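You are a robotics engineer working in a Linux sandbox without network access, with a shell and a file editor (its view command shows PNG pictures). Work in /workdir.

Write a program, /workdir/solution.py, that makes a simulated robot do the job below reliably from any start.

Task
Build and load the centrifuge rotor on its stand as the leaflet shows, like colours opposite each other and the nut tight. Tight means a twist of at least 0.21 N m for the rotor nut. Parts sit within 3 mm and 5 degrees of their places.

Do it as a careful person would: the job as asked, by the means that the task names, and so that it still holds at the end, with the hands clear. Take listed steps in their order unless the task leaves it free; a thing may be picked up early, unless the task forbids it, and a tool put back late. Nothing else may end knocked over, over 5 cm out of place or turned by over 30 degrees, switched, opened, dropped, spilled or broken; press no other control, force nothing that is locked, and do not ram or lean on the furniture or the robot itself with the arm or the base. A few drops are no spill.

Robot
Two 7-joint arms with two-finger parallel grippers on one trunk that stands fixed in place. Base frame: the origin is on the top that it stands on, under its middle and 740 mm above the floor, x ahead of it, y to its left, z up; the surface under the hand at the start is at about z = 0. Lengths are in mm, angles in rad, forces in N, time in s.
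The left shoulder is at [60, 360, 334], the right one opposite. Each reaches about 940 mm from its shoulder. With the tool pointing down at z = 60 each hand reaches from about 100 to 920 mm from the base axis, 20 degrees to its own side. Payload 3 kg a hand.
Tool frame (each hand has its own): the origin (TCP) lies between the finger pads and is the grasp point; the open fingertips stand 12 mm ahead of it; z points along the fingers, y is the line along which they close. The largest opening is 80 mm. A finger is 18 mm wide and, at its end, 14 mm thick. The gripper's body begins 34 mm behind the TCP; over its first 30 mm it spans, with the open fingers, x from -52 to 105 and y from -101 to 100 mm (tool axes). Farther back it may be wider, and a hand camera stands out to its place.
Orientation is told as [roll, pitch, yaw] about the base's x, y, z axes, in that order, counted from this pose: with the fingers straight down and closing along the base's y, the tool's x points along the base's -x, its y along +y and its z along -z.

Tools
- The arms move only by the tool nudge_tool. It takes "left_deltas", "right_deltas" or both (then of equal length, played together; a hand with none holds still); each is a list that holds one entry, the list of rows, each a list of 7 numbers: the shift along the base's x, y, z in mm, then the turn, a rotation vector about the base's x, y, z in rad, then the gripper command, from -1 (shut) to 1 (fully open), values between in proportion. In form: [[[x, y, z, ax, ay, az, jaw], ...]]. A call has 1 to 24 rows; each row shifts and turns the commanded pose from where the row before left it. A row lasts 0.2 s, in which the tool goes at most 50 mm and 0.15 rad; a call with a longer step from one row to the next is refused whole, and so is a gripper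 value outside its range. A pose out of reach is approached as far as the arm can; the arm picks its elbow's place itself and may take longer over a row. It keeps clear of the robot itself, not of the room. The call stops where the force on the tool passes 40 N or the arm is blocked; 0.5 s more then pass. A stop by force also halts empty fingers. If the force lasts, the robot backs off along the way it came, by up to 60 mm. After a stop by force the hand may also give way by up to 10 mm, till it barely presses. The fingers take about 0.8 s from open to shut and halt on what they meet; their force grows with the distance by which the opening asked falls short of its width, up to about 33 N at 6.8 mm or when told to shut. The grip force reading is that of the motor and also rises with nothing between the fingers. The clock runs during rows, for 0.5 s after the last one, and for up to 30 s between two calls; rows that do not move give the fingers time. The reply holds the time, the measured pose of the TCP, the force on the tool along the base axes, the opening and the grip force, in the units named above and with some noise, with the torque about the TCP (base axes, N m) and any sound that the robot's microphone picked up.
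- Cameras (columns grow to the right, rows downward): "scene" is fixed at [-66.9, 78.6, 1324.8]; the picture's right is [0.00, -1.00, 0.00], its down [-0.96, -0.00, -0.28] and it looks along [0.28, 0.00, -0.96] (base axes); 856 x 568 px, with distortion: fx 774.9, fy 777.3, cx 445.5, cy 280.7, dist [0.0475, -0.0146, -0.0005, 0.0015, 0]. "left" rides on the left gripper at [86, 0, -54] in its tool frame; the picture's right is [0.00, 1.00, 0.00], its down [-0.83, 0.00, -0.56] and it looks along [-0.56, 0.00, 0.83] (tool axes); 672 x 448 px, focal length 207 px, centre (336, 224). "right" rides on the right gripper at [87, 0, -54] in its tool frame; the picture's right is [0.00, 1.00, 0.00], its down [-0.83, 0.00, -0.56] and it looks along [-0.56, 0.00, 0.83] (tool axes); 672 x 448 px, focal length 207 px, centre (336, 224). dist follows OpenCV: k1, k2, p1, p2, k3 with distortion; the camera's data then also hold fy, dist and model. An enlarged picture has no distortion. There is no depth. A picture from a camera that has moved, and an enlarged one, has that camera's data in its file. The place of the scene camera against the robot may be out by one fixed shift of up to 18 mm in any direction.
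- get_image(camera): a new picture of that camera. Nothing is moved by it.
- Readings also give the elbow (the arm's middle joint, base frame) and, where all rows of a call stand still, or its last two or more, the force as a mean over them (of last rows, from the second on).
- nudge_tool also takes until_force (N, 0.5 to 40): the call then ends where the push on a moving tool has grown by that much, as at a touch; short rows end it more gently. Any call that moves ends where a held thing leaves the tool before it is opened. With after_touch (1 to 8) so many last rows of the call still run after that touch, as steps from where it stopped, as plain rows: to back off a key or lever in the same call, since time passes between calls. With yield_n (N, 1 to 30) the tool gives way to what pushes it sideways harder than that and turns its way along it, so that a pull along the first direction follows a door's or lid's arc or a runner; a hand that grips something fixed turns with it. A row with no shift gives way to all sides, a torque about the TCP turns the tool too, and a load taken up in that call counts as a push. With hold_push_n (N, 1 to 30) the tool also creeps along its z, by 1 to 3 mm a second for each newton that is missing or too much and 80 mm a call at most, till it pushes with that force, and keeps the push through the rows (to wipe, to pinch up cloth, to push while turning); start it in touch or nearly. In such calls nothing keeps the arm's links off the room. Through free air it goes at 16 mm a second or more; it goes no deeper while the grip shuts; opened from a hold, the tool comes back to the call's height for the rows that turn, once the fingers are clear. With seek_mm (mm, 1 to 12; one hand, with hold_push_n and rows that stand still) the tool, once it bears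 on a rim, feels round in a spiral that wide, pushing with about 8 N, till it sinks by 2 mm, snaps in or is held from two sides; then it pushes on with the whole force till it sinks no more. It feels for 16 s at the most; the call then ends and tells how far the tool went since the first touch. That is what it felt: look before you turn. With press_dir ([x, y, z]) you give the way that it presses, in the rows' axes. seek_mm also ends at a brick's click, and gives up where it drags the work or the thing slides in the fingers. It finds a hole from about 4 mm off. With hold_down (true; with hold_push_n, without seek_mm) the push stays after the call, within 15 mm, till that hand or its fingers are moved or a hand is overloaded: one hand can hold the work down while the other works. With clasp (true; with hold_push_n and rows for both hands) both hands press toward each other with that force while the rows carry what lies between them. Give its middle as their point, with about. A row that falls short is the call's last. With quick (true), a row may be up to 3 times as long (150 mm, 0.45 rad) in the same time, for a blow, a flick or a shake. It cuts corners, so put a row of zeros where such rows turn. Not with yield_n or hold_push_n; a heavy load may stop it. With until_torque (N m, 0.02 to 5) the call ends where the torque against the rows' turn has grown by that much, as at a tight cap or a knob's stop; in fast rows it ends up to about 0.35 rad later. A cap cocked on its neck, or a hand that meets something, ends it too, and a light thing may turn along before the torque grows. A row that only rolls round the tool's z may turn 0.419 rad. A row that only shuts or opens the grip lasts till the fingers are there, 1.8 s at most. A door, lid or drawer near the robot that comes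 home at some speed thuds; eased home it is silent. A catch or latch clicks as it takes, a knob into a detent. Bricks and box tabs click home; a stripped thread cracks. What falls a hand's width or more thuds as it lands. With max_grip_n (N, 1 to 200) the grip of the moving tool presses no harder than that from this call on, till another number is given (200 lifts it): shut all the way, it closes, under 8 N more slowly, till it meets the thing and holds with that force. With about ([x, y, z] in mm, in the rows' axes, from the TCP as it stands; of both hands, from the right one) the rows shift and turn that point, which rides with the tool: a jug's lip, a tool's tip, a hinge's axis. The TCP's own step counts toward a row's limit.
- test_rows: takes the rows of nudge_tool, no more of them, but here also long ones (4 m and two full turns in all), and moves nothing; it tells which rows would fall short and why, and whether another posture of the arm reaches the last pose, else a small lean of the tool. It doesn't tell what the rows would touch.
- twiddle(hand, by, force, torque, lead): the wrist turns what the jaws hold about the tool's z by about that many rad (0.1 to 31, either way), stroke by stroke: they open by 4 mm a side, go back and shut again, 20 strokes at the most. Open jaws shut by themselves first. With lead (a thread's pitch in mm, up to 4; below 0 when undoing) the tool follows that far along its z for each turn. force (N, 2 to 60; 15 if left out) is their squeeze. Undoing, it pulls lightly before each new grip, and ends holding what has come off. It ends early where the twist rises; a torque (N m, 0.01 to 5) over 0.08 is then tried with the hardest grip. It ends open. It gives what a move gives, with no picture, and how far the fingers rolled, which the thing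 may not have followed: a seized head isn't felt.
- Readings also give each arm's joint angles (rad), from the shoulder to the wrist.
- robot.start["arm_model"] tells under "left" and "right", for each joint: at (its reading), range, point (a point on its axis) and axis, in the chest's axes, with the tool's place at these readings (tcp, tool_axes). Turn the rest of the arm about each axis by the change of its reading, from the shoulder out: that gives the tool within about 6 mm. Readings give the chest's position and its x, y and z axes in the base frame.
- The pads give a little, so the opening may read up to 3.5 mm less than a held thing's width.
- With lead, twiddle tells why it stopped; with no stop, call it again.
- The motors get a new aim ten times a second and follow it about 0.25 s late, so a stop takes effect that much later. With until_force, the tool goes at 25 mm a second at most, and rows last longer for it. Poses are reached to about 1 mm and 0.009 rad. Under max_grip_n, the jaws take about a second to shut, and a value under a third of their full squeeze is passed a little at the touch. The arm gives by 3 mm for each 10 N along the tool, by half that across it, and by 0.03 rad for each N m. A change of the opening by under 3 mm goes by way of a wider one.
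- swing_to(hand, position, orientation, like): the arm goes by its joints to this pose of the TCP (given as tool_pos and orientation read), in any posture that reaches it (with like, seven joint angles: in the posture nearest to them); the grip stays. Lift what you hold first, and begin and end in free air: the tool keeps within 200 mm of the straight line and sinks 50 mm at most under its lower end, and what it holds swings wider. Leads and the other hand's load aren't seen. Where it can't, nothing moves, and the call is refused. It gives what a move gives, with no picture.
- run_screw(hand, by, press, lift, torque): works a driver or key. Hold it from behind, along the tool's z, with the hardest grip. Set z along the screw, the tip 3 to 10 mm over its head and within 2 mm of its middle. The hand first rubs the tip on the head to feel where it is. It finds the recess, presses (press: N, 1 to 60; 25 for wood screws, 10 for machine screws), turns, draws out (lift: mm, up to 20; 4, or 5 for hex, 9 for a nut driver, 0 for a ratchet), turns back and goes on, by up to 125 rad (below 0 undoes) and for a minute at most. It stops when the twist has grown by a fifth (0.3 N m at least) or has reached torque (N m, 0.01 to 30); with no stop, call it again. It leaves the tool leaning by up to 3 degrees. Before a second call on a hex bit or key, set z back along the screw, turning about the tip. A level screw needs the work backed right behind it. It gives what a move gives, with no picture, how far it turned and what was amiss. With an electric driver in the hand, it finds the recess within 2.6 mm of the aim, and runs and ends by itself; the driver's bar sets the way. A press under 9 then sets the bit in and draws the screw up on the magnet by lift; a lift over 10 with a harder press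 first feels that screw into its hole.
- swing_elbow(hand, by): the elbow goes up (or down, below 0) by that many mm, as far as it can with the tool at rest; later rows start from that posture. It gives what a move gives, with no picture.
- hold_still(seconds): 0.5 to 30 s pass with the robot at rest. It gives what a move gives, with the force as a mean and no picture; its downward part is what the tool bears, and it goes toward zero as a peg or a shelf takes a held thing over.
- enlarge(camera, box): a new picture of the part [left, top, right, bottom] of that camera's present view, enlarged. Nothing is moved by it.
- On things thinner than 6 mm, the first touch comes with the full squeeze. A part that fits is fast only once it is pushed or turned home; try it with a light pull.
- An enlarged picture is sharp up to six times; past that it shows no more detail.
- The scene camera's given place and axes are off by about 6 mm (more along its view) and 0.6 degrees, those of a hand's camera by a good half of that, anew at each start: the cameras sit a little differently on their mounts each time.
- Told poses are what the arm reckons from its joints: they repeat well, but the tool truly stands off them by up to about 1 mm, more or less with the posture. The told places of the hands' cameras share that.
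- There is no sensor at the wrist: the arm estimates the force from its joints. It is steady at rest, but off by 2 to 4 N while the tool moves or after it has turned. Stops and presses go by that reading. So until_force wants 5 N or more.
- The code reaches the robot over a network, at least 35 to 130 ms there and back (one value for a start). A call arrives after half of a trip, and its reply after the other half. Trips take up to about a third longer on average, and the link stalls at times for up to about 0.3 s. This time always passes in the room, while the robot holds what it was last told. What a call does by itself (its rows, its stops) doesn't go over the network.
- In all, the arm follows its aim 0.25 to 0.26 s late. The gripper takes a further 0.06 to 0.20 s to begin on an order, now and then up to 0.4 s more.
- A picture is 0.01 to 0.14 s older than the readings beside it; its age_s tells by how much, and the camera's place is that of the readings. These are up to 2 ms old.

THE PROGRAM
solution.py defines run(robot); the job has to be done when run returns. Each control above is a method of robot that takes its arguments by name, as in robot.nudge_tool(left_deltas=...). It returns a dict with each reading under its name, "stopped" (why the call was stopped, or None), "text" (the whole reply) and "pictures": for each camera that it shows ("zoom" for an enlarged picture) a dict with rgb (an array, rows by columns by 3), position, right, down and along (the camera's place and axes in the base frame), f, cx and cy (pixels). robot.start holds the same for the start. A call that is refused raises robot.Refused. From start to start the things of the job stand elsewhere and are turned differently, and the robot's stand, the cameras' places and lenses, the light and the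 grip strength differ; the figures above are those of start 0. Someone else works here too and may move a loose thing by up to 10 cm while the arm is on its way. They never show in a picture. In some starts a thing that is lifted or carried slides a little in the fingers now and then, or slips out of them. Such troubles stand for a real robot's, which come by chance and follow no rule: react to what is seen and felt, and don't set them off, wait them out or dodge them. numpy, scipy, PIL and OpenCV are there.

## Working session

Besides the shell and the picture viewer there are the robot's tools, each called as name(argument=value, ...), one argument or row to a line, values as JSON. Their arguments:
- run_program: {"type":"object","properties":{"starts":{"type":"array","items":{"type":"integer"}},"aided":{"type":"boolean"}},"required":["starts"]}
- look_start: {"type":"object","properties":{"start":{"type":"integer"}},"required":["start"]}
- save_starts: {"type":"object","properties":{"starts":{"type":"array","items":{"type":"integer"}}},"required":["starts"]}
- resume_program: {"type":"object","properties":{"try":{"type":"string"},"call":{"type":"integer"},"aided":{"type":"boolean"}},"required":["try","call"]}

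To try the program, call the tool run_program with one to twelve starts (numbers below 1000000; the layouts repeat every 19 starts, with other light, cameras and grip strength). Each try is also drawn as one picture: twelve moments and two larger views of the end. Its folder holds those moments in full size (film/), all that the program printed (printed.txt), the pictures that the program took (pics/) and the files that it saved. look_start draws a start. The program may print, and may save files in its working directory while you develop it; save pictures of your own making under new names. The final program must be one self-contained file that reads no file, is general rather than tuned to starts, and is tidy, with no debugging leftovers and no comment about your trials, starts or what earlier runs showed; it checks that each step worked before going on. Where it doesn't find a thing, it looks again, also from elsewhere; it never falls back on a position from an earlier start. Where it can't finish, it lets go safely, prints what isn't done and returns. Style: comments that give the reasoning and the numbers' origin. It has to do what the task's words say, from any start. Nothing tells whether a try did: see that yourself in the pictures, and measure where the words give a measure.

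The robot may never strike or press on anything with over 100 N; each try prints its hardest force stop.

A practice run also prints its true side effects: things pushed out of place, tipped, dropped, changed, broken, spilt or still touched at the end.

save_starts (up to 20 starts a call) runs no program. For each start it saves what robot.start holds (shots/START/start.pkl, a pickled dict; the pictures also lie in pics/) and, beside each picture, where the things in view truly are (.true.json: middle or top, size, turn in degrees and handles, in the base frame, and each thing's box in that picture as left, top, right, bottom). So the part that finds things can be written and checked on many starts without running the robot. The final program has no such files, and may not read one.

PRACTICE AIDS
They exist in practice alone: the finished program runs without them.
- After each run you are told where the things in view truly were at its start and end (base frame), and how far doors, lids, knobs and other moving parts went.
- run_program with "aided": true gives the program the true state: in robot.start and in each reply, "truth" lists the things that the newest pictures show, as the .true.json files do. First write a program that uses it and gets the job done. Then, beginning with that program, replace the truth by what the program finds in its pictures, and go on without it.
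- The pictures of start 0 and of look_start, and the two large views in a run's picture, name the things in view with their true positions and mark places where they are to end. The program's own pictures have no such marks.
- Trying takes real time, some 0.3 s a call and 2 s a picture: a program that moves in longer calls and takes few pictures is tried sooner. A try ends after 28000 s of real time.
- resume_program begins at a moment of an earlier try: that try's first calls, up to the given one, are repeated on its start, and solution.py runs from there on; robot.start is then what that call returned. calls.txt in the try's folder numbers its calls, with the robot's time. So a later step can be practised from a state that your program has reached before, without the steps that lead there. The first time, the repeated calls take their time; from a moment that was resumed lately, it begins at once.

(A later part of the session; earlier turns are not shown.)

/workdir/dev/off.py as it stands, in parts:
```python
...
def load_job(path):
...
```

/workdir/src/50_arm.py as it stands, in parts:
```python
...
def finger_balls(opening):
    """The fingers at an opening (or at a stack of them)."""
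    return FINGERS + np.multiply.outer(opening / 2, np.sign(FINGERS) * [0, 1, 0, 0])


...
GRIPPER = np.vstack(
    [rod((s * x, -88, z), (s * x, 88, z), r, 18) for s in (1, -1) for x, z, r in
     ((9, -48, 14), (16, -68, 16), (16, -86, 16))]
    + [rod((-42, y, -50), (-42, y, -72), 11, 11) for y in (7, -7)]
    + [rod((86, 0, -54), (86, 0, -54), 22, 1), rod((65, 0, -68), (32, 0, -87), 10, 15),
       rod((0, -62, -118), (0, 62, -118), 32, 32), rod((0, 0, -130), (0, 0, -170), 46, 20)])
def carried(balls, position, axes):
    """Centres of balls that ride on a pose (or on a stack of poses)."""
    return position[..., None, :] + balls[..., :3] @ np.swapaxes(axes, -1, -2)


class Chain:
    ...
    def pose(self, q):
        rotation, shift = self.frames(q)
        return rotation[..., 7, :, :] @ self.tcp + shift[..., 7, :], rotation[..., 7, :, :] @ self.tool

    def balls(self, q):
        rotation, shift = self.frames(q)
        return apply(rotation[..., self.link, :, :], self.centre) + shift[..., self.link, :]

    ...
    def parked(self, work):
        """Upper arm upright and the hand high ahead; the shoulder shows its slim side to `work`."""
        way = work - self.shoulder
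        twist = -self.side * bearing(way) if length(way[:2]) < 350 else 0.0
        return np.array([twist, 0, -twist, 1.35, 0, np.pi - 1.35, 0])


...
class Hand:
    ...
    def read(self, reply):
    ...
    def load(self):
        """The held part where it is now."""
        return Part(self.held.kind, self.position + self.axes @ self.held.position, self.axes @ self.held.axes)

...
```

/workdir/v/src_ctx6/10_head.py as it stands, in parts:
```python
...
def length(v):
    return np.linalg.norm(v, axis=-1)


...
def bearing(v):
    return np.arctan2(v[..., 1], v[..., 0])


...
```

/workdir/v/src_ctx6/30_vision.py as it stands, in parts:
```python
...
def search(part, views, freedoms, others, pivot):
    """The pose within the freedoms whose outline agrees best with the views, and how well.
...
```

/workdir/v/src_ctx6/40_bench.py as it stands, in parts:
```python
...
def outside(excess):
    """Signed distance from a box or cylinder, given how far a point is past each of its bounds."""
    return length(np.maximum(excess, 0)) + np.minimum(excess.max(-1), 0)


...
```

```bash
cd /workdir && cat > /tmp/g3.py <<'E'
exec(open('/workdir/dev/off.py').read())
import json
job=load_job('runs/042_start65/state_079.pkl'); H={h.name:h for h in job.hands}
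S=pickle.load(open('/tmp/S.pkl','rb')); P=pickle.load(open('/workdir/runs/043_start65/probe.pkl','rb'))
print({k:(v if k!='text' else v[:600]) for k,v in P[0]['reply'].items()})
h=H['right']; c=h.chain; o=h.other.chain
B=np.vstack([GRIPPER,finger_balls(80.)])
print(len(GRIPPER),len(B))
for s in sorted(S,key=lambda s:(s['z'],s['rad'])):
    if 'body' not in s['why']: continue
    p,ax=c.pose(s['q']); w=carried(B,p,ax)-o.shoulder*[1,1,0]
    rad=length(w[:,:2])-B[:,3]; 
    out=[]
    for top in (80,120,160,200):
        d=outside(np.stack([length(w[:,:2]),w[:,2]-top],-1))-B[:,3]; i=d.argmin(); out.append('%3.0f'%d[i])
    i=np.where(w[:,2]-B[:,3]<160,rad,999).argmin()
    print('z %3.0f rad %3.0f lean %3.0f camrel %4.0f b %.1f |'%(s['z'],s['rad'],s['lean'],s['rel'],s['b']),*out,'| ball',B[i].round(),'z %.0f bear %.2f r %.0f'%(w[i,2],bearing(w[i]),rad[i]))
# parts near shoulders
for n in range(19):
    T=json.load(open(glob.glob('/workdir/shots/%d/pics/*scene*.true.json'%n)[0]))
    T=T.get('things',T) if isinstance(T,dict) else T
    print(n,[(t['name'][:14],np.round(t['centre'][:2]).tolist(),round(min(length(np.array(t['centre'][:2])-[60,s*360]) for s in (1,-1)))) for t in T if any(w in t['name'] for w in ('rotor','tube','washer','bucket','adapter','nut')) and min(length(np.array(t['centre'][:2])-[60,s*360]) for s in (1,-1))<230])
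E
python3 /tmp/g3.py
```

```text
{'stopped': None, 'text': 'right hand would fall short: row 14, 15, 16, 17, 18, 19, 20, 21, 22, 23, 24 (row 14: the arm would meet the other arm; short by 8.0 mm and 0.0 rad; no clear posture reaches the last pose from here)', 'right hand would fall short': 'row 14, 15, 16, 17, 18, 19, 20, 21, 22, 23, 24 (row 14: the arm would meet the other arm; short by 8.0 mm and 0.0 rad; no clear posture reaches the last pose from here)'}
85 97
z  15 rad 121 lean -34 camrel   -2 b -0.2 | 104 104 104 104 | ball [-42.   7. -50.  11.] z 80 bear -0.22 r 104
z  15 rad 143 lean -17 camrel  -19 b -0.2 | 106 106 106 106 | ball [-42.   7. -50.  11.] z 75 bear -0.23 r 106
z  15 rad 145 lean -17 camrel   18 b -0.9 | 108 108 108 108 | ball [-42.  -7. -50.  11.] z 75 bear -0.91 r 108
z  15 rad 155 lean   0 camrel   -4 b -0.2 | 102 102 102 102 | ball [-42.   7. -50.  11.] z 65 bear -0.28 r 102
z  15 rad 156 lean   0 camrel   12 b -0.2 | 102 102 102 102 | ball [-42.  -7. -50.  11.] z 65 bear -0.21 r 102
z  15 rad 156 lean   0 camrel    6 b -0.2 | 103 103 103 103 | ball [-42.  -7. -50.  11.] z 65 bear -0.19 r 103
z  15 rad 156 lean   0 camrel  -26 b -0.3 | 105 105 105 105 | ball [-42.   7. -72.  11.] z 87 bear -0.16 r 105
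z  15 rad 157 lean   0 camrel   -5 b -1.3 | 104 104 104 104 | ball [-42.   7. -50.  11.] z 65 bear -1.32 r 104
z  15 rad 165 lean -17 camrel   53 b -0.8 |  98  98  98  98 | ball [-16. -88. -68.  16.] z 85 bear -0.31 r 98
z  15 rad 170 lean  17 camrel -142 b -0.4 | 103 103 103 103 | ball [ 86.   0. -54.  22.] z 92 bear -0.69 r 103
z  15 rad 189 lean  17 camrel -168 b -0.3 | 104 103 103 103 | ball [ 86.   0. -54.  22.] z 92 bear -0.39 r 103
z  15 rad 189 lean   0 camrel -122 b -0.9 |  95  95  95  95 | ball [ 16.  88. -86.  16.] z 101 bear -0.59 r 95
z  15 rad 191 lean  17 camrel   16 b -0.9 | 119 108  98  97 | ball [   0.    0. -170.   46.] z 177 bear -1.00 r 97
z  15 rad 191 lean   0 camrel -149 b -0.9 | 104 104 104 104 | ball [ 86.   0. -54.  22.] z 69 bear -1.29 r 104
z  15 rad 193 lean   0 camrel -120 b -1.4 |  97  97  97  97 | ball [ 16.  88. -68.  16.] z 83 bear -1.08 r 97
z  15 rad 193 lean   0 camrel -149 b -0.7 | 105 105 105 105 | ball [ 86.   0. -54.  22.] z 69 bear -1.01 r 105
z  15 rad 194 lean  17 camrel -105 b -0.3 |  98  98  98  98 | ball [ 16.  88. -68.  16.] z 85 bear -0.01 r 98
z  15 rad 197 lean -17 camrel  -75 b -0.7 | 101 101 101 101 | ball [-16.  88. -68.  16.] z 85 bear -0.99 r 101
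z  15 rad 201 lean   0 camrel  -70 b -0.9 |  98  98  98  98 | ball [-16.  88. -68.  16.] z 83 bear -1.05 r 98
z  15 rad 202 lean  17 camrel   97 b -1.4 | 100 100 100 100 | ball [ 16. -88. -68.  16.] z 85 bear -1.56 r 100
z  15 rad 206 lean   0 camrel  -83 b -0.1 | 101 101 101 101 | ball [-16.  88. -86.  16.] z 101 bear -0.06 r 101
z  15 rad 206 lean -34 camrel  -94 b -0.3 | 102 102 102 102 | ball [-16.  88. -68.  16.] z 80 bear -0.47 r 102
z  15 rad 209 lean  17 camrel   73 b -1.4 |  98  98  98  98 | ball [-16. -88. -86.  16.] z 92 bear -1.47 r 98
z  15 rad 209 lean -34 camrel  102 b -1.5 | 101 101 101 101 | ball [-16. -88. -86.  16.] z 95 bear -1.36 r 101
z  15 rad 215 lean -17 camrel -156 b -0.3 | 110 110 110 110 | ball [ 86.   0. -54.  22.] z 41 bear -0.59 r 110
z  15 rad 245 lean  34 camrel  -29 b -0.3 | 130 125 121 121 | ball [   0.    0. -170.   46.] z 155 bear 0.01 r 121
z  45 rad 140 lean -17 camrel    9 b -0.2 | 106 103 103 103 | ball [-42.  -7. -50.  11.] z 105 bear -0.19 r 103
z  45 rad 141 lean -34 camrel   37 b -0.7 | 107 107 107 107 | ball [ -3. -47.   5.   7.] z 43 bear -0.44 r 107
z  45 rad 143 lean -17 camrel   16 b -0.2 | 108 106 106 106 | ball [-42.  -7. -50.  11.] z 105 bear -0.19 r 106
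z  45 rad 158 lean   0 camrel    6 b -0.3 | 105 105 105 105 | ball [-42.  -7. -50.  11.] z 95 bear -0.32 r 105
z  45 rad 161 lean   0 camrel  -41 b -0.8 |  95  90  90  90 | ball [-16.  88. -68.  16.] z 113 bear -1.38 r 90
z  45 rad 161 lean   0 camrel  -42 b -0.9 |  95  90  90  90 | ball [-16.  88. -68.  16.] z 113 bear -1.47 r 90
z  45 rad 167 lean -17 camrel   53 b -1.4 | 103  99  99  99 | ball [-16. -88. -68.  16.] z 115 bear -0.86 r 99
z  45 rad 184 lean -17 camrel -142 b -0.1 |  99  91  89  89 | ball [   0.   62. -118.   32.] z 158 bear 0.08 r 89
z  45 rad 185 lean   0 camrel -123 b -0.2 |  97  92  92  92 | ball [ 16.  88. -86.  16.] z 131 bear 0.10 r 92
z  45 rad 185 lean   0 camrel  -54 b -0.3 | 100  95  95  95 | ball [-16.  88. -68.  16.] z 113 bear -0.70 r 95
z  45 rad 191 lean   0 camrel -147 b -0.3 | 107 105 105 105 | ball [ 86.   0. -54.  22.] z 99 bear -0.69 r 105
z  45 rad 194 lean   0 camrel  -62 b -0.8 | 101  96  96  96 | ball [-16.  88. -68.  16.] z 113 bear -1.06 r 96
z  45 rad 198 lean   0 camrel  -67 b -1.3 | 101  96  96  96 | ball [-16.  88. -68.  16.] z 113 bear -1.49 r 96
z  45 rad 202 lean  34 camrel  -92 b -1.5 | 103 102 102 102 | ball [ 16.  88. -68.  16.] z 110 bear -1.25 r 102
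z  45 rad 202 lean   0 camrel -155 b -0.9 | 108 107 107 107 | ball [ 86.   0. -54.  22.] z 99 bear -1.17 r 107
z  45 rad 205 lean   0 camrel -104 b -0.7 | 104 100 100 100 | ball [ 16.  88. -68.  16.] z 113 bear -0.66 r 100
z  45 rad 208 lean   0 camrel  -88 b -0.7 | 107 104 104 104 | ball [-16.  88. -68.  16.] z 113 bear -0.55 r 104
z  45 rad 208 lean   0 camrel -161 b -0.8 | 109 108 108 108 | ball [ 86.   0. -54.  22.] z 99 bear -0.98 r 108
z  45 rad 209 lean   0 camrel -162 b -0.9 | 110 108 108 108 | ball [ 86.   0. -54.  22.] z 99 bear -1.13 r 108
z  45 rad 210 lean  17 camrel   60 b -0.3 | 104  98  98  98 | ball [-16. -88. -86.  16.] z 122 bear -0.23 r 98
z  45 rad 221 lean  34 camrel   23 b -0.3 | 120 107  94  92 | ball [   0.    0. -170.   46.] z 185 bear -0.59 r 92
z  45 rad 227 lean -17 camrel -169 b -0.3 | 110 110 110 110 | ball [ 86.   0. -54.  22.] z 71 bear -0.43 r 110
z  90 rad 140 lean -34 camrel   36 b -0.7 | 107 106 106 106 | ball [ -3. -47.   5.   7.] z 88 bear -0.34 r 106
z  90 rad 144 lean -17 camrel  -20 b -1.4 | 124 111 107 107 | ball [-42.   7. -50.  11.] z 150 bear -1.41 r 107
z  90 rad 153 lean  34 camrel -129 b -0.8 | 109 106 105 105 | ball [  9.  88. -48.  14.] z 135 bear -0.13 r 105
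z  90 rad 155 lean -34 camrel   52 b -1.3 | 111 108 107 107 | ball [ -9. -88. -48.  14.] z 135 bear -0.68 r 107
z  90 rad 156 lean  17 camrel -134 b -1.5 | 116 104  98  98 | ball [ 86.   0. -54.  22.] z 167 bear -1.90 r 98
z  90 rad 162 lean   0 camrel    7 b -0.4 | 123 110 108 108 | ball [-42.  -7. -50.  11.] z 140 bear -0.38 r 108
z  90 rad 163 lean   0 camrel  -39 b -0.1 | 118 102  95  95 | ball [-16.  88. -68.  16.] z 158 bear -0.69 r 95
z  90 rad 178 lean   0 camrel -141 b -0.2 | 117 104 102 102 | ball [ 86.   0. -54.  22.] z 144 bear -0.62 r 102
z  90 rad 200 lean   0 camrel  -63 b -0.3 | 121 107 101 101 | ball [-16.  88. -68.  16.] z 158 bear -0.49 r 101
z  90 rad 202 lean   0 camrel -109 b -0.8 | 117 104  98  98 | ball [ 16.  88. -68.  16.] z 158 bear -0.69 r 98
z  90 rad 203 lean -17 camrel   83 b -0.8 | 117 105 101 101 | ball [-16. -88. -68.  16.] z 160 bear -0.72 r 101
z  90 rad 204 lean   0 camrel  -92 b -1.5 | 116 103 100 100 | ball [ 16.  88. -68.  16.] z 158 bear -1.57 r 100
z  90 rad 205 lean -34 camrel  -93 b -0.2 | 113 104 101 101 | ball [-16.  88. -68.  16.] z 155 bear -0.39 r 101
z  90 rad 209 lean   0 camrel  170 b -0.1 | 119 105 103 103 | ball [ 86.   0. -54.  22.] z 144 bear -0.02 r 103
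z  90 rad 209 lean -17 camrel -100 b -0.9 | 116 105 102 102 | ball [ 16.  88. -68.  16.] z 150 bear -1.09 r 102
z  90 rad 212 lean  34 camrel   72 b -0.8 | 112 100  97  97 | ball [-16. -88. -86.  16.] z 152 bear -1.03 r 97
z  90 rad 218 lean  34 camrel  -53 b -1.4 | 114  99  95  95 | ball [-16.  88. -86.  16.] z 152 bear -1.47 r 95
z 130 rad 128 lean  34 camrel -166 b -0.7 | 122 113  87  70 | ball [ 3. 47.  5.  7.] z 128 bear -0.32 r 113
z 130 rad 135 lean -17 camrel  -32 b -0.9 | 115 106 103  99 | ball [-3. 47.  5.  7.] z 126 bear -1.28 r 106
z 130 rad 145 lean  17 camrel -139 b -0.7 | 118 109  92  82 | ball [ 3. 47.  5.  7.] z 126 bear -0.38 r 109
z 130 rad 155 lean -34 camrel  -54 b -0.9 | 118 109 103 102 | ball [-3. 47.  5.  7.] z 128 bear -1.13 r 109
z 130 rad 156 lean -34 camrel  -57 b -0.7 | 118 109 100 100 | ball [-3. 47.  5.  7.] z 128 bear -0.88 r 109
z 130 rad 163 lean   0 camrel -126 b -0.7 | 124  99  83  75 | ball [  0.  57. -30.  10.] z 160 bear -0.37 r 112
z 130 rad 200 lean -34 camrel  101 b -1.3 | 124 103  95  93 | ball [  9. -88. -48.  14.] z 165 bear -1.11 r 94
z 230 rad 208 lean -17 camrel  -39 b -1.5 | 223 200 183 173 | ball [  9. -88. -48.  14.] z 273 bear -1.30 r 272
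0 [('tube adapter', [158.0, -174.0], 210)]
1 [('tube adapter', [96.0, -159.0], 204), ('tube adapter', [261.0, -273.0], 219), ('rotor bucket', [194.0, -181.0], 224), ('rotor nut', [106.0, 199.0], 167)]
2 [('clamp washer', [208.0, 220.0], 204), ('rotor bucket', [174.0, -183.0], 211)]
3 [('rotor nut', [98.0, 170.0], 194)]
4 []
5 [('rotor yoke', [233.0, 341.0], 174), ('tube adapter', [246.0, -270.0], 207)]
6 []
7 [('clamp washer', [104.0, 165.0], 200), ('rotor bucket', [151.0, -243.0], 148)]
8 [('rotor yoke', [213.0, 330.0], 156), ('rotor bucket', [228.0, -310.0], 175), ('tube adapter', [87.0, -141.0], 221)]
9 []
10 [('clamp washer', [197.0, 437.0], 157), ('rotor nut', [205.0, 215.0], 205)]
11 []
12 [('rotor yoke', [237.0, 309.0], 184), ('tube adapter', [194.0, -326.0], 138)]
13 [('tube adapter', [119.0, -141.0], 227), ('tube adapter', [137.0, 197.0], 180)]
14 [('tube adapter', [278.0, -425.0], 227), ('tube adapter', [262.0, -347.0], 202), ('rotor nut', [153.0, 258.0], 138)]
15 [('rotor bucket', [80.0, -135.0], 226), ('rotor bucket', [269.0, -382.0], 210), ('tube adapter', [202.0, -224.0], 197)]
16 [('clamp washer', [130.0, 237.0], 142)]
17 [('rotor bucket', [198.0, -235.0], 186), ('rotor nut', [206.0, 316.0], 152)]
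18 [('tube adapter', [127.0, -141.0], 229), ('rotor nut', [144.0, 161.0], 216)]
```

```bash
cd /workdir && cat > /tmp/g4.py <<'E'
exec(open('/workdir/dev/off.py').read())
import re
job=load_job('runs/042_start65/state_079.pkl'); H={h.name:h for h in job.hands}
def table(h,q,oq):
    c,o=h.chain,h.other.chain
    a,b=c.balls(q),o.balls(oq); d=length(a[:,None]-b)-c.radius[:,None]-o.radius
    return {(i,j):d[c.link==i][:,o.link==j].min() for i in (5,6,7) for j in (1,2)}
def ped(h,q,w=80.):
    B=np.vstack([GRIPPER,finger_balls(w)]); p,ax=h.chain.pose(q); w=carried(B,p,ax)-h.other.chain.shoulder*[1,1,0]
    d=outside(np.stack([length(w[:,:2])-73,w[:,2]-140],-1))-B[:,3]-35; i=d.argmin(); return d[i],B[i].round().tolist()
rows=[]
for f in sorted(glob.glob('/workdir/runs/0[234]*/log.txt')):
    L=open(f).read().split('\n')
    for i,l in enumerate(L):
        m=re.search(r'plan_(pick|put) (?!.*LATER)(.*?) (left|right) yaw (\S+) lean (\S+).* cost \S+ (\[.*?\])',l)
        if not m: continue
        h=H[m.group(3)]; q=np.array(eval(m.group(6)))
        if len(q)!=7: continue
        p=h.chain.pose(q)[0]; oq=h.other.chain.parked(p); T=table(h,q,oq)
        nxt=next((x for x in L[i+1:i+4] if 'plan_' not in x and 'route' not in x),'')
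        g,b=ped(h,q)
        if g<30: rows.append((round(g),f.split('/')[3][2:],h.name[0],p.round().astype(int).tolist(),m.group(4),m.group(5),' '.join('%3.0f'%min(v,999) for v in T.values()),'REFUSED' if 'refuses' in nxt else 'ok',b))
print(list(T))
for r in sorted(rows): print(*r)
S=pickle.load(open('/tmp/S.pkl','rb'))
print(np.sort([round(ped(H['right'],s['q'])[0]) for s in S if 'body' in s['why']]))
print(np.sort([round(ped(H['right'],s['q'])[0]) for s in S if 'body' not in s['why']])[:40])
E
python3 /tmp/g4.py
```

```text
[(5, 1), (5, 2), (6, 1), (6, 2), (7, 1), (7, 2)]
-28 2_start74 r [203, 315, 58] -60.0 0.0  88  45  47  63  26  96 REFUSED [16.0, -88.0, -68.0, 16.0]
-28 2_start74 r [205, 317, 64] -60.0 0.0  90  43  48  61  25  93 REFUSED [16.0, -88.0, -68.0, 16.0]
-27 2_start65 r [208, 328, 69] 30.0 0.0  69  16  49  62  24  91 REFUSED [16.0, 88.0, -68.0, 16.0]
-27 2_start69 l [189, -324, 95] -180.0 0.0  90  19  33  41  21  63 REFUSED [-42.0, 7.0, -50.0, 11.0]
-27 2_start69 l [190, -324, 93] -150.0 0.0  88  19  34  43  22  65 REFUSED [-42.0, -7.0, -50.0, 11.0]
-27 2_start74 r [207, 315, 61] -60.0 0.0  91  46  50  65  28  97 REFUSED [16.0, -88.0, -68.0, 16.0]
-26 2_start69 l [190, -327, 97] -180.0 0.0  91  19  35  41  21  63 REFUSED [-42.0, 7.0, -50.0, 11.0]
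-25 2_start65 r [211, 327, 70] -150.0 0.0  70  17  51  64  26  92 REFUSED [-16.0, -88.0, -68.0, 16.0]
-25 2_start69 l [192, -327, 95] -165.0 0.0  90  19  36  42  22  64 REFUSED [-42.0, -7.0, -50.0, 11.0]
-25 2_start69 r [175, 260, 70] -180.0 0.0  95  44  48  62  25  90 REFUSED [-16.0, -88.0, -68.0, 16.0]
-23 2_start65 r [213, 329, 68] 30.0 0.0  70  19  52  65  28  95 REFUSED [16.0, 88.0, -68.0, 16.0]
-23 2_start69 l [194, -325, 93] -180.0 0.0  91  23  38  45  26  68 REFUSED [-42.0, 7.0, -50.0, 11.0]
-22 2_start69 l [195, -325, 93] -180.0 0.0  93  25  40  48  27  70 REFUSED [-42.0, 7.0, -50.0, 11.0]
-22 2_start73 r [130, 239, 60] -255.0 0.0 120  88  37  52  35  87 REFUSED [-42.0, 7.0, -50.0, 11.0]
-22 2_start74 r [211, 313, 60] -60.0 0.0  88  44  53  67  32 100 REFUSED [16.0, -88.0, -68.0, 16.0]
-21 2_start69 l [195, -325, 93] -150.0 0.0  93  25  40  48  28  70 REFUSED [-42.0, -7.0, -50.0, 11.0]
-20 2_start65 r [216, 327, 66] -150.0 0.0  72  24  56  70  32  99 REFUSED [-16.0, -88.0, -68.0, 16.0]
-20 2_start69 l [193, -323, 92] -135.0 0.0  92  25  37  45  26  68 REFUSED [-42.0, -7.0, -50.0, 11.0]
-20 2_start71 r [155, 258, 61] -255.0 0.0  99  55  36  51  32  86 REFUSED [-42.0, 7.0, -72.0, 11.0]
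-20 2_start71 r [155, 259, 62] -255.0 0.0 100  56  36  52  31  85 REFUSED [-42.0, 7.0, -50.0, 11.0]
-19 2_start71 r [155, 259, 61] -255.0 0.0 100  56  36  51  31  85 REFUSED [-42.0, 7.0, -72.0, 11.0]
-19 2_start71 r [155, 259, 61] -255.0 0.0 100  56  36  51  31  85 REFUSED [-42.0, 7.0, -72.0, 11.0]
-19 2_start71 r [155, 259, 61] -255.0 0.0 100  56  36  51  31  85 REFUSED [-42.0, 7.0, -72.0, 11.0]
-19 2_start71 r [155, 259, 61] -255.0 0.0 100  56  36  51  31  85 REFUSED [-42.0, 7.0, -72.0, 11.0]
-19 2_start71 r [155, 259, 61] -255.0 0.0 100  56  36  51  31  85 REFUSED [-42.0, 7.0, -72.0, 11.0]
-18 2_start71 r [154, 254, 58] -255.0 0.0 101  61  37  54  34  89 REFUSED [-42.0, 7.0, -72.0, 11.0]
-18 2_start73 r [129, 236, 56] -210.0 0.0 121  91  39  55  29  91 REFUSED [-16.0, -70.0, -68.0, 16.0]
-17 2_start73 r [135, 236, 62] -15.0 26.0  73  59  95 149  33 136 REFUSED [86.0, 0.0, -54.0, 22.0]
-17 2_start73 r [135, 236, 62] -15.0 26.0  73  59  95 149  33 136 REFUSED [86.0, 0.0, -54.0, 22.0]
-16 2_start73 r [129, 236, 57] 90.0 0.0 122  92  39  55  33  90 REFUSED [-42.0, 7.0, -50.0, 11.0]
-12 2_start73 r [135, 234, 56] -210.0 0.0 123  92  42  58  34  93 REFUSED [-16.0, -70.0, -86.0, 16.0]
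-10 2_start74 r [204, 316, 61] -180.0 0.0  75  28  48  63  46  95 REFUSED [-42.0, -7.0, -50.0, 11.0]
-10 2_start74 r [207, 315, 58] -165.0 0.0  72  28  49  64  37  97 REFUSED [-16.0, -88.0, -68.0, 16.0]
-8 2_start74 r [204, 317, 61] -225.0 0.0  78  31  47  61  41  94 REFUSED [-42.0, 7.0, -50.0, 11.0]
-7 2_start65 r [209, 331, 74] -165.0 0.0  82  27  49  61  40  88 REFUSED [-42.0, -7.0, -50.0, 11.0]
-5 2_start64 l [150, -241, 133] 15.0 0.0 134  65  52  50  18  63 ok [86.0, 0.0, -54.0, 22.0]
-4 2_start65 r [214, 329, 70] -210.0 0.0  86  34  54  67  50  95 REFUSED [-42.0, 7.0, -50.0, 11.0]
-4 2_start69 r [180, 261, 70] -195.0 0.0  89  38  53  65  46  93 REFUSED [-42.0, -7.0, -50.0, 11.0]
-4 2_start73 r [134, 235, 59] -240.0 13.0 123  87  79 107  51 120 REFUSED [-42.0, 7.0, -50.0, 11.0]
-1 2_start69 r [235, 308, 67] -240.0 0.0  86  41  79  90  52 116 ok [-16.0, 88.0, -68.0, 16.0]
-1 2_start74 r [213, 315, 60] -225.0 0.0  79  35  55  70  48 101 REFUSED [-16.0, 70.0, -68.0, 16.0]
-1 9_start24 l [248, -269, 94] -75.0 0.0  94  40 107 112  43 111 ok [-9.0, -88.0, -48.0, 14.0]
0 2_start65 r [217, 331, 75] -165.0 0.0  89  35  56  66  47  92 REFUSED [-42.0, -7.0, -61.0, 11.0]
1 2_start65 r [220, 328, 71] -180.0 0.0  88  36  58  70  53  97 REFUSED [-42.0, -7.0, -61.0, 11.0]
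2 2_start69 r [178, 262, 72] -255.0 13.0 123  78  85  97  50 110 ok [-16.0, 88.0, -68.0, 16.0]
6 1_start49 r [260, 378, 64] -225.0 0.0  65  29  96 106  61 129 ok [-16.0, 88.0, -68.0, 16.0]
6 2_start64 l [149, -239, 128] -105.0 0.0 133  66  52  52  38  65 ok [-42.0, -7.0, -50.0, 11.0]
7 2_start64 l [148, -240, 130] -150.0 0.0 132  63  51  50  35  63 ok [-42.0, 7.0, -50.0, 11.0]
9 1_start48 r [232, 262, 62] -254.99 0.44  86  49  94 107  64 131 ok [-16.0, 88.0, -68.0, 16.0]
9 1_start48 r [233, 264, 63] -255.0 0.0  87  48  94 105  64 131 ok [-16.0, 88.0, -68.0, 16.0]
9 2_start64 r [104, 165, 57] -210.0 0.0 188 203  96 108  66 136 ok [-16.0, -88.0, -68.0, 16.0]
11 2_start66 r [233, 261, 56] -255.0 0.0  86  52  94 107  66 135 ok [-16.0, 88.0, -86.0, 16.0]
12 8_start24 r [296, 348, 141] -120.0 54.43 208 155 118  82  53  98 ok [-16.0, -88.0, -68.0, 16.0]
17 0_start24 r [293, 337, 58] 55.57 12.0  67  43 116 107  75 145 ok [16.0, 88.0, -86.0, 16.0]
18 1_start48 r [208, 216, 59] -270.0 0.0 125  89 102 113  73 139 ok [-16.0, 88.0, -68.0, 16.0]
18 9_start53 r [231, 186, 64] -104.98 26.3  73  66  90 149  75 158 ok [16.0, -88.0, -86.0, 16.0]
19 1_start41 r [95, 172, 61] -225.0 0.0 179 196  88 101  71 127 ok [-16.0, -88.0, -68.0, 16.0]
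20 2_start64 l [146, -243, 133] -120.0 13.0 153  90  85  91  46  91 ok [-42.0, -7.0, -50.0, 11.0]
21 6_start53 r [231, 181, 61] -104.59 26.01  75  69  90 149  77 162 ok [16.0, -88.0, -86.0, 16.0]
24 2_start64 l [274, -263, 92] -75.0 0.0 105  58 132 137  69 133 ok [-16.0, -88.0, -68.0, 16.0]
24 2_start70 r [141, 195, 91] -270.0 0.0 168 135  81  87  70 106 ok [-42.0, 7.0, -50.0, 11.0]
26 1_start41 l [230, -207, 98] -75.02 0.11 143  92 127 131  72 125 ok [-16.0, -88.0, -68.0, 16.0]
27 1_start41 l [229, -203, 94] -75.0 0.0 144  95 128 133  75 129 ok [-16.0, -88.0, -68.0, 16.0]
28 2_start75 l [297, -328, 96] -75.0 0.0  74  34 136 126  71 138 ok [9.0, -88.0, -48.0, 14.0]
28 9_start53 l [76, -133, 135] -45.0 26.0 140 128  52  98  59  97 ok [-16.0, -88.0, -68.0, 16.0]
[-18 -18 -17 -16 -13 -13 -12 -12 -12 -11 -10 -10 -10 -10 -10 -10  -9  -9
  -8  -8  -7  -7  -7  -6  -6  -6  -6  -6  -6  -6  -6  -6  -5  -5  -5  -5
  -5  -5  -5  -5  -4  -4  -4  -4  -4  -3  -3  -3  -3  -3  -3  -3  -2  -2
  -2  -2  -2  -1  -1  -1   0   0   0   0   0   1   1   1   2   2   5  14
  94]
[-26 -13 -10 -10  -9  -8  -7  -7  -7  -7  -7  -6  -5  -5  -4  -3  -2  -2
  -1  -1   4   6   6  10  10  12  12  12  14  14  14  16  16  20  21  22
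  23  24  25  27]
```

```bash
cd /workdir && cat /tmp/p7.py; cat src/45_survey.py; python3 - <<'E'
import json,glob
T=json.load(open(glob.glob('/workdir/shots/8/pics/*scene*.true.json')[0]))
T=T.get('things',T) if isinstance(T,dict) else T
for t in T: print({k:v for k,v in t.items() if k not in('box',)})
E
```

```text
exec(open('/workdir/dev/off.py').read())
import re
job=load_job('runs/031_start53/state_103.pkl'); b=job.bench
w=b.of(WASHER)[0]; w.position[:2]=86,16
good=[];bad=[]
for l in open('/workdir/runs/035_start53/printed.txt'):
    m=re.match(r'\s*(\S+) yaw\s+(\S+) pitch\s+(\S+) aside\s+(\S+)\s+(.*)',l)
    if not m: continue
    yaw,pitch,a=np.radians(float(m.group(2))),np.radians(float(m.group(3))),float(m.group(4)); ax=tool_axes(yaw,pitch)
    c=12*np.cos(pitch)+9*abs(np.sin(pitch)); p=np.array([86,16,c+1.5])+a*ax[:,1]; B=np.vstack([GRIPPER,finger_balls(80. if a else 50.)])
    k=re.search(r'\(row (\d+): the arm would meet the robot',m.group(5))
    if 'every' in m.group(5): good+=[(carried(B,p+h*UP,ax),B) for h in range(0,61,12)]
    elif k and int(k.group(1))>4: bad.append((carried(B,p+(60-6*(int(k.group(1))-4))*UP,ax),B)); good.append((carried(B,p+(60-6*(int(k.group(1))-5))*UP,ax),B))
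for o in pickle.load(open('/workdir/runs/034_start53/probe.pkl','rb')):
    m=re.search(r'\(row (\d+): (.*?);',o['text']); ax=tool_axes(o['yaw'],o['pitch']); B=np.vstack([GRIPPER,finger_balls(o['op'])])
    if not m: good.append((carried(B,o['p0']-66*o['d'],ax),B))
    elif 'body' in m.group(2) and int(m.group(1))>14: bad.append((carried(B,o['p0']-3*o['d']*(int(m.group(1))-2),ax),B))
print(len(good),len(bad))
G=np.array([g for g,_ in good]); Bd=np.array([g for g,_ in bad]); r=good[0][1][:,3]
def d(C,x,r0,z0,z1): return (outside(np.stack([np.hypot(C[...,0]-x,C[...,1])-r0,np.abs(C[...,2]-(z0+z1)/2)-(z1-z0)/2],-1))-r).min(-1)
res=[]
for x in (-20,-10,0,10,20):
  for r0 in (0,20,35,50):
    for z1 in (20,40,50,60,70,85,100,120,400):
        g,bb=d(G,x,r0,0,z1),d(Bd,x,r0,0,z1)
        e=[((g<t).mean()+(bb>t).mean(),t) for t in np.arange(-10,80,1.)]; res.append((*min(e),x,r0,z1,np.percentile(g,[1,5]).round(),np.percentile(bb,[5,50,80,95]).round()))
for q in sorted(res,key=lambda q:q[0])[:10]: print(q)
print('model now',np.percentile(d(Bd,0,52,0,52),[50,90,100]),np.percentile(d(G,0,52,0,52),[0,5,10]))
for yaw,pitch,a in ((225,-24,18),(225,-28,18),(-30,36,18),(-15,24,18),(210,-24,18)):
    ax=tool_axes(np.radians(yaw),np.radians(pitch)); c=12*np.cos(np.radians(pitch))+9*abs(np.sin(np.radians(pitch))); p=np.array([86,16,c+1.5])+a*ax[:,1]; B=np.vstack([GRIPPER,finger_balls(80.)])
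    C=np.array([carried(B,p+h*UP,ax) for h in range(0,46,6)]); g=b.gap(C[:,:len(GRIPPER),None],GRIPPER[:,3:4],[w]); o=np.argsort(g.min(0))[:4]
    print(yaw,pitch,[(B[i].round().tolist(),C[g[:,i].argmin(),i].round().tolist(),g[:,i].min().round(1)) for i in o],'foot',d(C,0,52,0,52).min().round(1))

# ------------------------------------------------------------------------------------------------
# Survey: finding things in wide pictures of the hand cameras
# ------------------------------------------------------------------------------------------------

CELL = 3.0  # about what a pixel of a wide picture covers at the far side of the bench


def grid(low, high):
    """Points on the bench top, CELL apart."""
    return np.stack(np.meshgrid(*(np.arange(a, b, CELL) for a, b in zip(low, high)), [0.0], indexing="ij"), -1)[:, :, 0]


def patch(reach):
    """A square grid with a point at its very middle."""
    reach = CELL * np.ceil(reach / CELL)
    return grid((-reach, -reach), (reach + 1, reach + 1))


GROUND = grid((-80, -780), (800, 780))  # all that the two hands can reach

# Colours as ranges of log(red / green), log(blue / green) and log brightness, each less that of
# the blue-grey mat, which takes out a camera's cast and exposure. Neutral grey is (0.13, -0.12).
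COLOURS = {
    "mat": [((-0.1, 0.08), (-0.08, 0.1), (-1.0, 1.0))],
    "grey": [((0.06, 0.25), (-0.25, 0.0), (-0.6, 2.0))],
    "black": [((0.065, 0.25), (-0.25, 0.1), (-3.0, -0.3)), ((-0.1, 0.25), (-0.25, 0.15), (-3.0, -0.85))],
    "teal": [((-0.6, -0.1), (-0.2, 0.1), (-2.0, 1.0))],
    "gold": [((0.1, 0.65), (-2.0, -0.35), (-2.0, 1.5))],
    "red": [((0.45, 3.0), (-0.3, 0.2), (-3.0, 1.0))],
    "green": [((-2.0, -0.12), (-3.0, -0.45), (-3.0, 1.0))],
    "purple": [((0.3, 1.0), (0.3, 1.0), (-2.0, 1.0))],
}


class Overview(View):
    """A wide picture, with the robot's own parts masked and the rest sorted by colour."""

    def __init__(self, picture, mount, robot_balls):
        super().__init__(picture, mount)
        self.clear[280:] = 0  # the camera's own fingers begin at this row
        sphere = unit(np.array(list(itertools.product((-1, -0.3, 0.3, 1), repeat=3))))
        for ball in robot_balls:
            if (ball[:3] - self.eye) @ self.axes[:, 2] > ball[3]:
                rim = np.clip(self.project(ball[:3] + ball[3] * sphere), -5000, 5000)
                cv2.fillConvexPoly(self.clear, cv2.convexHull(rim.astype(np.int32)), 0)
        tone = np.log(cv2.GaussianBlur(self.rgb.astype(np.float32), (0, 0), 0.8) + 10)
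        hue = np.dstack([tone[..., 0] - tone[..., 1], tone[..., 2] - tone[..., 1], tone.mean(-1)])
        # The mat is the bluest thing that covers much of the picture.
        seen = hue[self.clear > 0][::7]
        self.hue = hue - np.median(seen[np.abs(seen[:, 1] - np.percentile(seen[:, 1], 88)) < 0.04], 0)

    def coloured(self, colour):
        """Two channels: where the colour is seen, and where anything is."""
        inside = np.any([np.all((self.hue > low) & (self.hue < high), -1)
                         for low, high in map(np.transpose, COLOURS[colour])], 0)
        return np.dstack([inside * self.clear, self.clear]).astype(np.float32)


def votes(views, colour, points):
    """For a grid of points: how many views show the colour there, and how many see them at all."""
    return np.moveaxis(sum(sample(view.coloured(colour), view.project(points)) for view in views), -1, 0)


def contrast(shown, seen, inside, border):
    """At each cell: the colour's share inside a template, less its share in the template's border."""
    kernels = [(mask / mask.sum()).astype(np.float32) for mask in (inside, border)]
    shares = [cv2.filter2D(shown, -1, k) / (cv2.filter2D(seen, -1, k) + 0.2) for k in kernels]
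    return shares[0] - shares[1]


def peaks(scores, ground, least, apart, most):
    """The best places in a stack of maps, `apart` from each other, as (score, map's number, point)."""
    best, found = scores.max(0), []
    while len(found) < most and best.max() > least:
        cell = np.unravel_index(best.argmax(), best.shape)
        found.append((best[cell], scores[:, cell[0], cell[1]].argmax(), ground[cell]))
        best[length(ground - ground[cell]) < apart] = -1
    return found


def resting(kind, lying):
    """The poses in which a part may rest at the origin: upright, or on its side with its top round there."""
    if not lying:
        yaws = np.arange(0, np.pi / 2, 0.13) if kind.square else [0.0]
        return [Part(kind, kind.rest * UP, turn(yaw * UP)) for yaw in yaws]
    return [Part(kind, kind.radius * UP - (kind.height - 11.5) * axes[:, 2], axes)
            for axes in turn(np.outer(YAWS, UP)) @ turn((np.pi / 2 - kind.slope) * Y)]


def spot(kind, views, ground=GROUND, mishaps=()):
    """Upright parts of a kind or, given the places of mishaps, lying ones, as (merit, Part). A true one's merit is about 1.

    Colour proposes: at each height the part's section should have it, and a border round that not.
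    The likeness of the outline, drawn into every view, is the other half of the merit.
    """
    lying = len(mishaps) > 0
    poses, levels = resting(kind, lying), [kind.radius] if lying else kind.rest + np.array(kind.levels)
    scores = np.zeros((len(poses), *ground.shape[:2]))
    for z in levels:
        shown, seen = votes(views, kind.colour, ground + z * UP)
        points = patch((kind.height if lying else kind.reach) + 12) + (z - 2) * UP
        for score, pose in zip(scores, poses):
            section = pose.holds(points) & ((points - pose.position) @ pose.axes[:, 2] > kind.levels[0] - 7)
            section = section if kind.square else ndimage.binary_fill_holes(section)
            border = ndimage.binary_dilation(section, iterations=3) & ~ndimage.binary_dilation(section)
            score += contrast(shown, seen, section, border) / len(levels)
    if lying:  # parts topple or fall next to a hand, so even a faint one there is worth a close look
        scores += 0.25 * (scores > 0.1) - length(ground[..., None, :2] - np.array(mishaps)[:, :2]).min(-1) / 1000
    # A lying tube shows its colour at the cap alone, which doesn't tell which way it points.
    swing = (np.pi if kind is TUBE else 0.2) if lying else 0.1 * kind.square
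    found, freedoms = [], shifts(9 * X, 9 * Y) + (turns(swing * UP) if swing else [])
    for score, number, point in peaks(scores, ground, 0.15, 30, 16):
        part = Part(kind, point + poses[number].position, poses[number].axes)
        part, like = search(part, views, freedoms, (), part.at((kind.height - 5 * lying) * UP))
        found.append((score + like, part))
    return found


def leaflets(views, left_wall):
    """Boxes for the leaflets: sheets 420 by 297 mm that lean back by 27 degrees, found by their foot."""
    shown, seen = votes(views, "grey", GROUND) * (GROUND[..., 1] < left_wall - 10)  # the wall is grey too
    yaws, scores = np.linspace(-0.2, 0.2, 17), []
    for yaw in yaws:
        depth, aside, _ = np.moveaxis(patch(240) @ turn(yaw * UP), -1, 0)
        sheet = (depth > 0) & (depth < 15) & (np.abs(aside) < 210)
        scores.append(contrast(shown, seen, sheet, (np.abs(depth) < 15) & (np.abs(aside) < 235) & ~sheet))
    boxes = []
    for _, number, foot in peaks(np.array(scores), GROUND, 0.6, 420, 2):
        axes = turn(yaws[number] * UP) @ turn(np.radians(27) * Y)
        boxes.append((foot + axes @ [70, 0, 150], axes, np.array([70, 220, 150])))
    return boxes


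def walls(views):
    """The x of the wall behind and the y of the one on the left: where the mat ends."""
    shown, seen = votes(views, "mat", GROUND)
    mat = ndimage.binary_opening(shown > 0.6 * seen + 0.3, iterations=3)
    return GROUND[mat][:, :2].max(0)


def clutter(views, bench):
    """Distances from the things that the bench doesn't list (cartons, another kit), on a 3D grid.

    From the ground up, a place is taken as filled till the mat shows through it. The tallest
    carton has 75 mm. Scraps under 2 cm are shadows, or corners that no view sees into.
    """
    heights = np.arange(0, 200, 15.0)
    filled = np.zeros((*GROUND.shape[:2], len(heights)), bool)
    taken = (GROUND[..., 0] > 150) & (bench.gap(GROUND[..., None, :] + 10 * UP, np.zeros(1), table=False) > 20)
    for level, z in enumerate(heights[heights < 80]):
        shown, seen = votes(views, "mat", GROUND + z * UP)
        filled[..., level] = taken = ndimage.binary_opening(taken & (shown < 0.25 * seen), iterations=3)
    distance = ndimage.distance_transform_edt(~filled, sampling=(CELL, CELL, 15)) - 8  # levels are 15 apart
    return lambda points: ndimage.map_coordinates(
        distance, np.moveaxis((points - GROUND[0, 0]) / (CELL, CELL, 15), -1, 0), order=1, mode="nearest")


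def survey(views, bench, wanted):
    """Fill the bench in from wide pictures. wanted tells how many parts of each kind are loose, big kinds first."""

    def doubt(pair):
        merit, part = pair
        return 0.15 * sum(length(part.top - top) < 15 for top in bench.missed) - merit

    bench.loose, bench.clutter, bench.walls = [], None, walls(views)
    bench.boxes = leaflets(views, bench.walls[1])
    for kind, count in wanted.items():
        found = spot(kind, views) if count else []
        if count and kind.slope and bench.mishaps:
            found += spot(kind, views, mishaps=bench.mishaps)
        for merit, part in sorted(found, key=doubt):
            if merit > 0.55 and len(bench.of(kind)) < count and bench.has_room(part):
                bench.loose.append(part)
    bench.place_rack()
    bench.clutter = clutter(views, bench)


def strangers(view, bench, middle):
    """Loose parts that a view shows near a point, where the bench lists none."""
    ground = grid(middle[:2] - 170, middle[:2] + 170)
    return [part for kind in {part.kind for part in bench.loose} for merit, part in spot(kind, [view], ground)
            if merit > 0.9 and bench.has_room(part) and view.shows(view.project(part.corners())).mean() > 0.7
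            and all(length(part.position - known.position) > 15 for known in bench.of(kind))]

{'name': 'rotor yoke', 'centre': [213.0, 330.0, 14.0], 'size': [176.0, 176.0, 28.0], 'yaw': 2.0, 'tilt': 0, 'foot_top_z': [0.0, 28.0]}
{'name': 'clamp washer', 'centre': [316.0, -247.0, 4.0], 'size': [34.0, 34.0, 8.0], 'yaw': -72.0, 'tilt': 0, 'foot_top_z': [0.0, 8.0]}
{'name': 'rotor bucket', 'centre': [228.0, -310.0, 43.0], 'size': [45.0, 45.0, 85.0], 'yaw': 100.0, 'tilt': 0, 'foot_top_z': [0.0, 85.0]}
{'name': 'tube adapter', 'centre': [87.0, -141.0, 23.0], 'size': [35.0, 35.0, 46.0], 'yaw': 119.0, 'tilt': 0, 'foot_top_z': [0.0, 46.0]}
{'name': 'rotor bucket', 'centre': [446.0, -160.0, 43.0], 'size': [45.0, 45.0, 85.0], 'yaw': -171.0, 'tilt': 0, 'foot_top_z': [0.0, 85.0]}
{'name': 'tube adapter', 'centre': [220.0, 85.0, 23.0], 'size': [35.0, 35.0, 46.0], 'yaw': 172.0, 'tilt': 0, 'foot_top_z': [0.0, 46.0]}
{'name': 'rotor bucket', 'centre': [425.0, -312.0, 43.0], 'size': [45.0, 45.0, 85.0], 'yaw': 40.0, 'tilt': 0, 'foot_top_z': [0.0, 85.0]}
{'name': 'tube adapter', 'centre': [201.0, -163.0, 23.0], 'size': [35.0, 35.0, 46.0], 'yaw': 13.0, 'tilt': 0, 'foot_top_z': [0.0, 46.0]}
{'name': 'rotor bucket', 'centre': [284.0, -161.0, 43.0], 'size': [45.0, 45.0, 85.0], 'yaw': -101.0, 'tilt': 0, 'foot_top_z': [0.0, 85.0]}
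{'name': 'tube adapter', 'centre': [495.0, -79.0, 23.0], 'size': [35.0, 35.0, 46.0], 'yaw': 11.0, 'tilt': 0, 'foot_top_z': [0.0, 46.0]}
{'name': 'purple-capped tube', 'centre': [365.0, 195.0, 64.0], 'size': [22.0, 22.0, 120.0], 'yaw': -92.0, 'tilt': 0, 'foot_top_z': [4.0, 124.0]}
{'name': 'purple-capped tube', 'centre': [367.0, 243.0, 64.0], 'size': [22.0, 22.0, 120.0], 'yaw': -92.0, 'tilt': 0, 'foot_top_z': [4.0, 124.0]}
{'name': 'rotor nut', 'centre': [545.0, 259.0, 8.0], 'size': [30.0, 30.0, 16.0], 'yaw': 63.0, 'tilt': 0, 'foot_top_z': [0.0, 16.0]}
{'name': 'leaflet', 'centre': [646.0, -19.0, 133.0], 'size': [420.0, 193.0, 265.0], 'yaw': -91.0, 'tilt': 0, 'foot_top_z': [0.0, 265.0]}
{'name': 'carton of spares', 'centre': [645.0, 440.0, 30.0], 'size': [120.0, 90.0, 60.0], 'yaw': -90.0, 'tilt': 0, 'foot_top_z': [0.0, 60.0]}
{'name': 'tube stand', 'centre': [366.0, 219.0, 33.0], 'size': [88.0, 48.0, 65.0], 'yaw': -92.0, 'tilt': 0, 'foot_top_z': [0.0, 65.0]}
```

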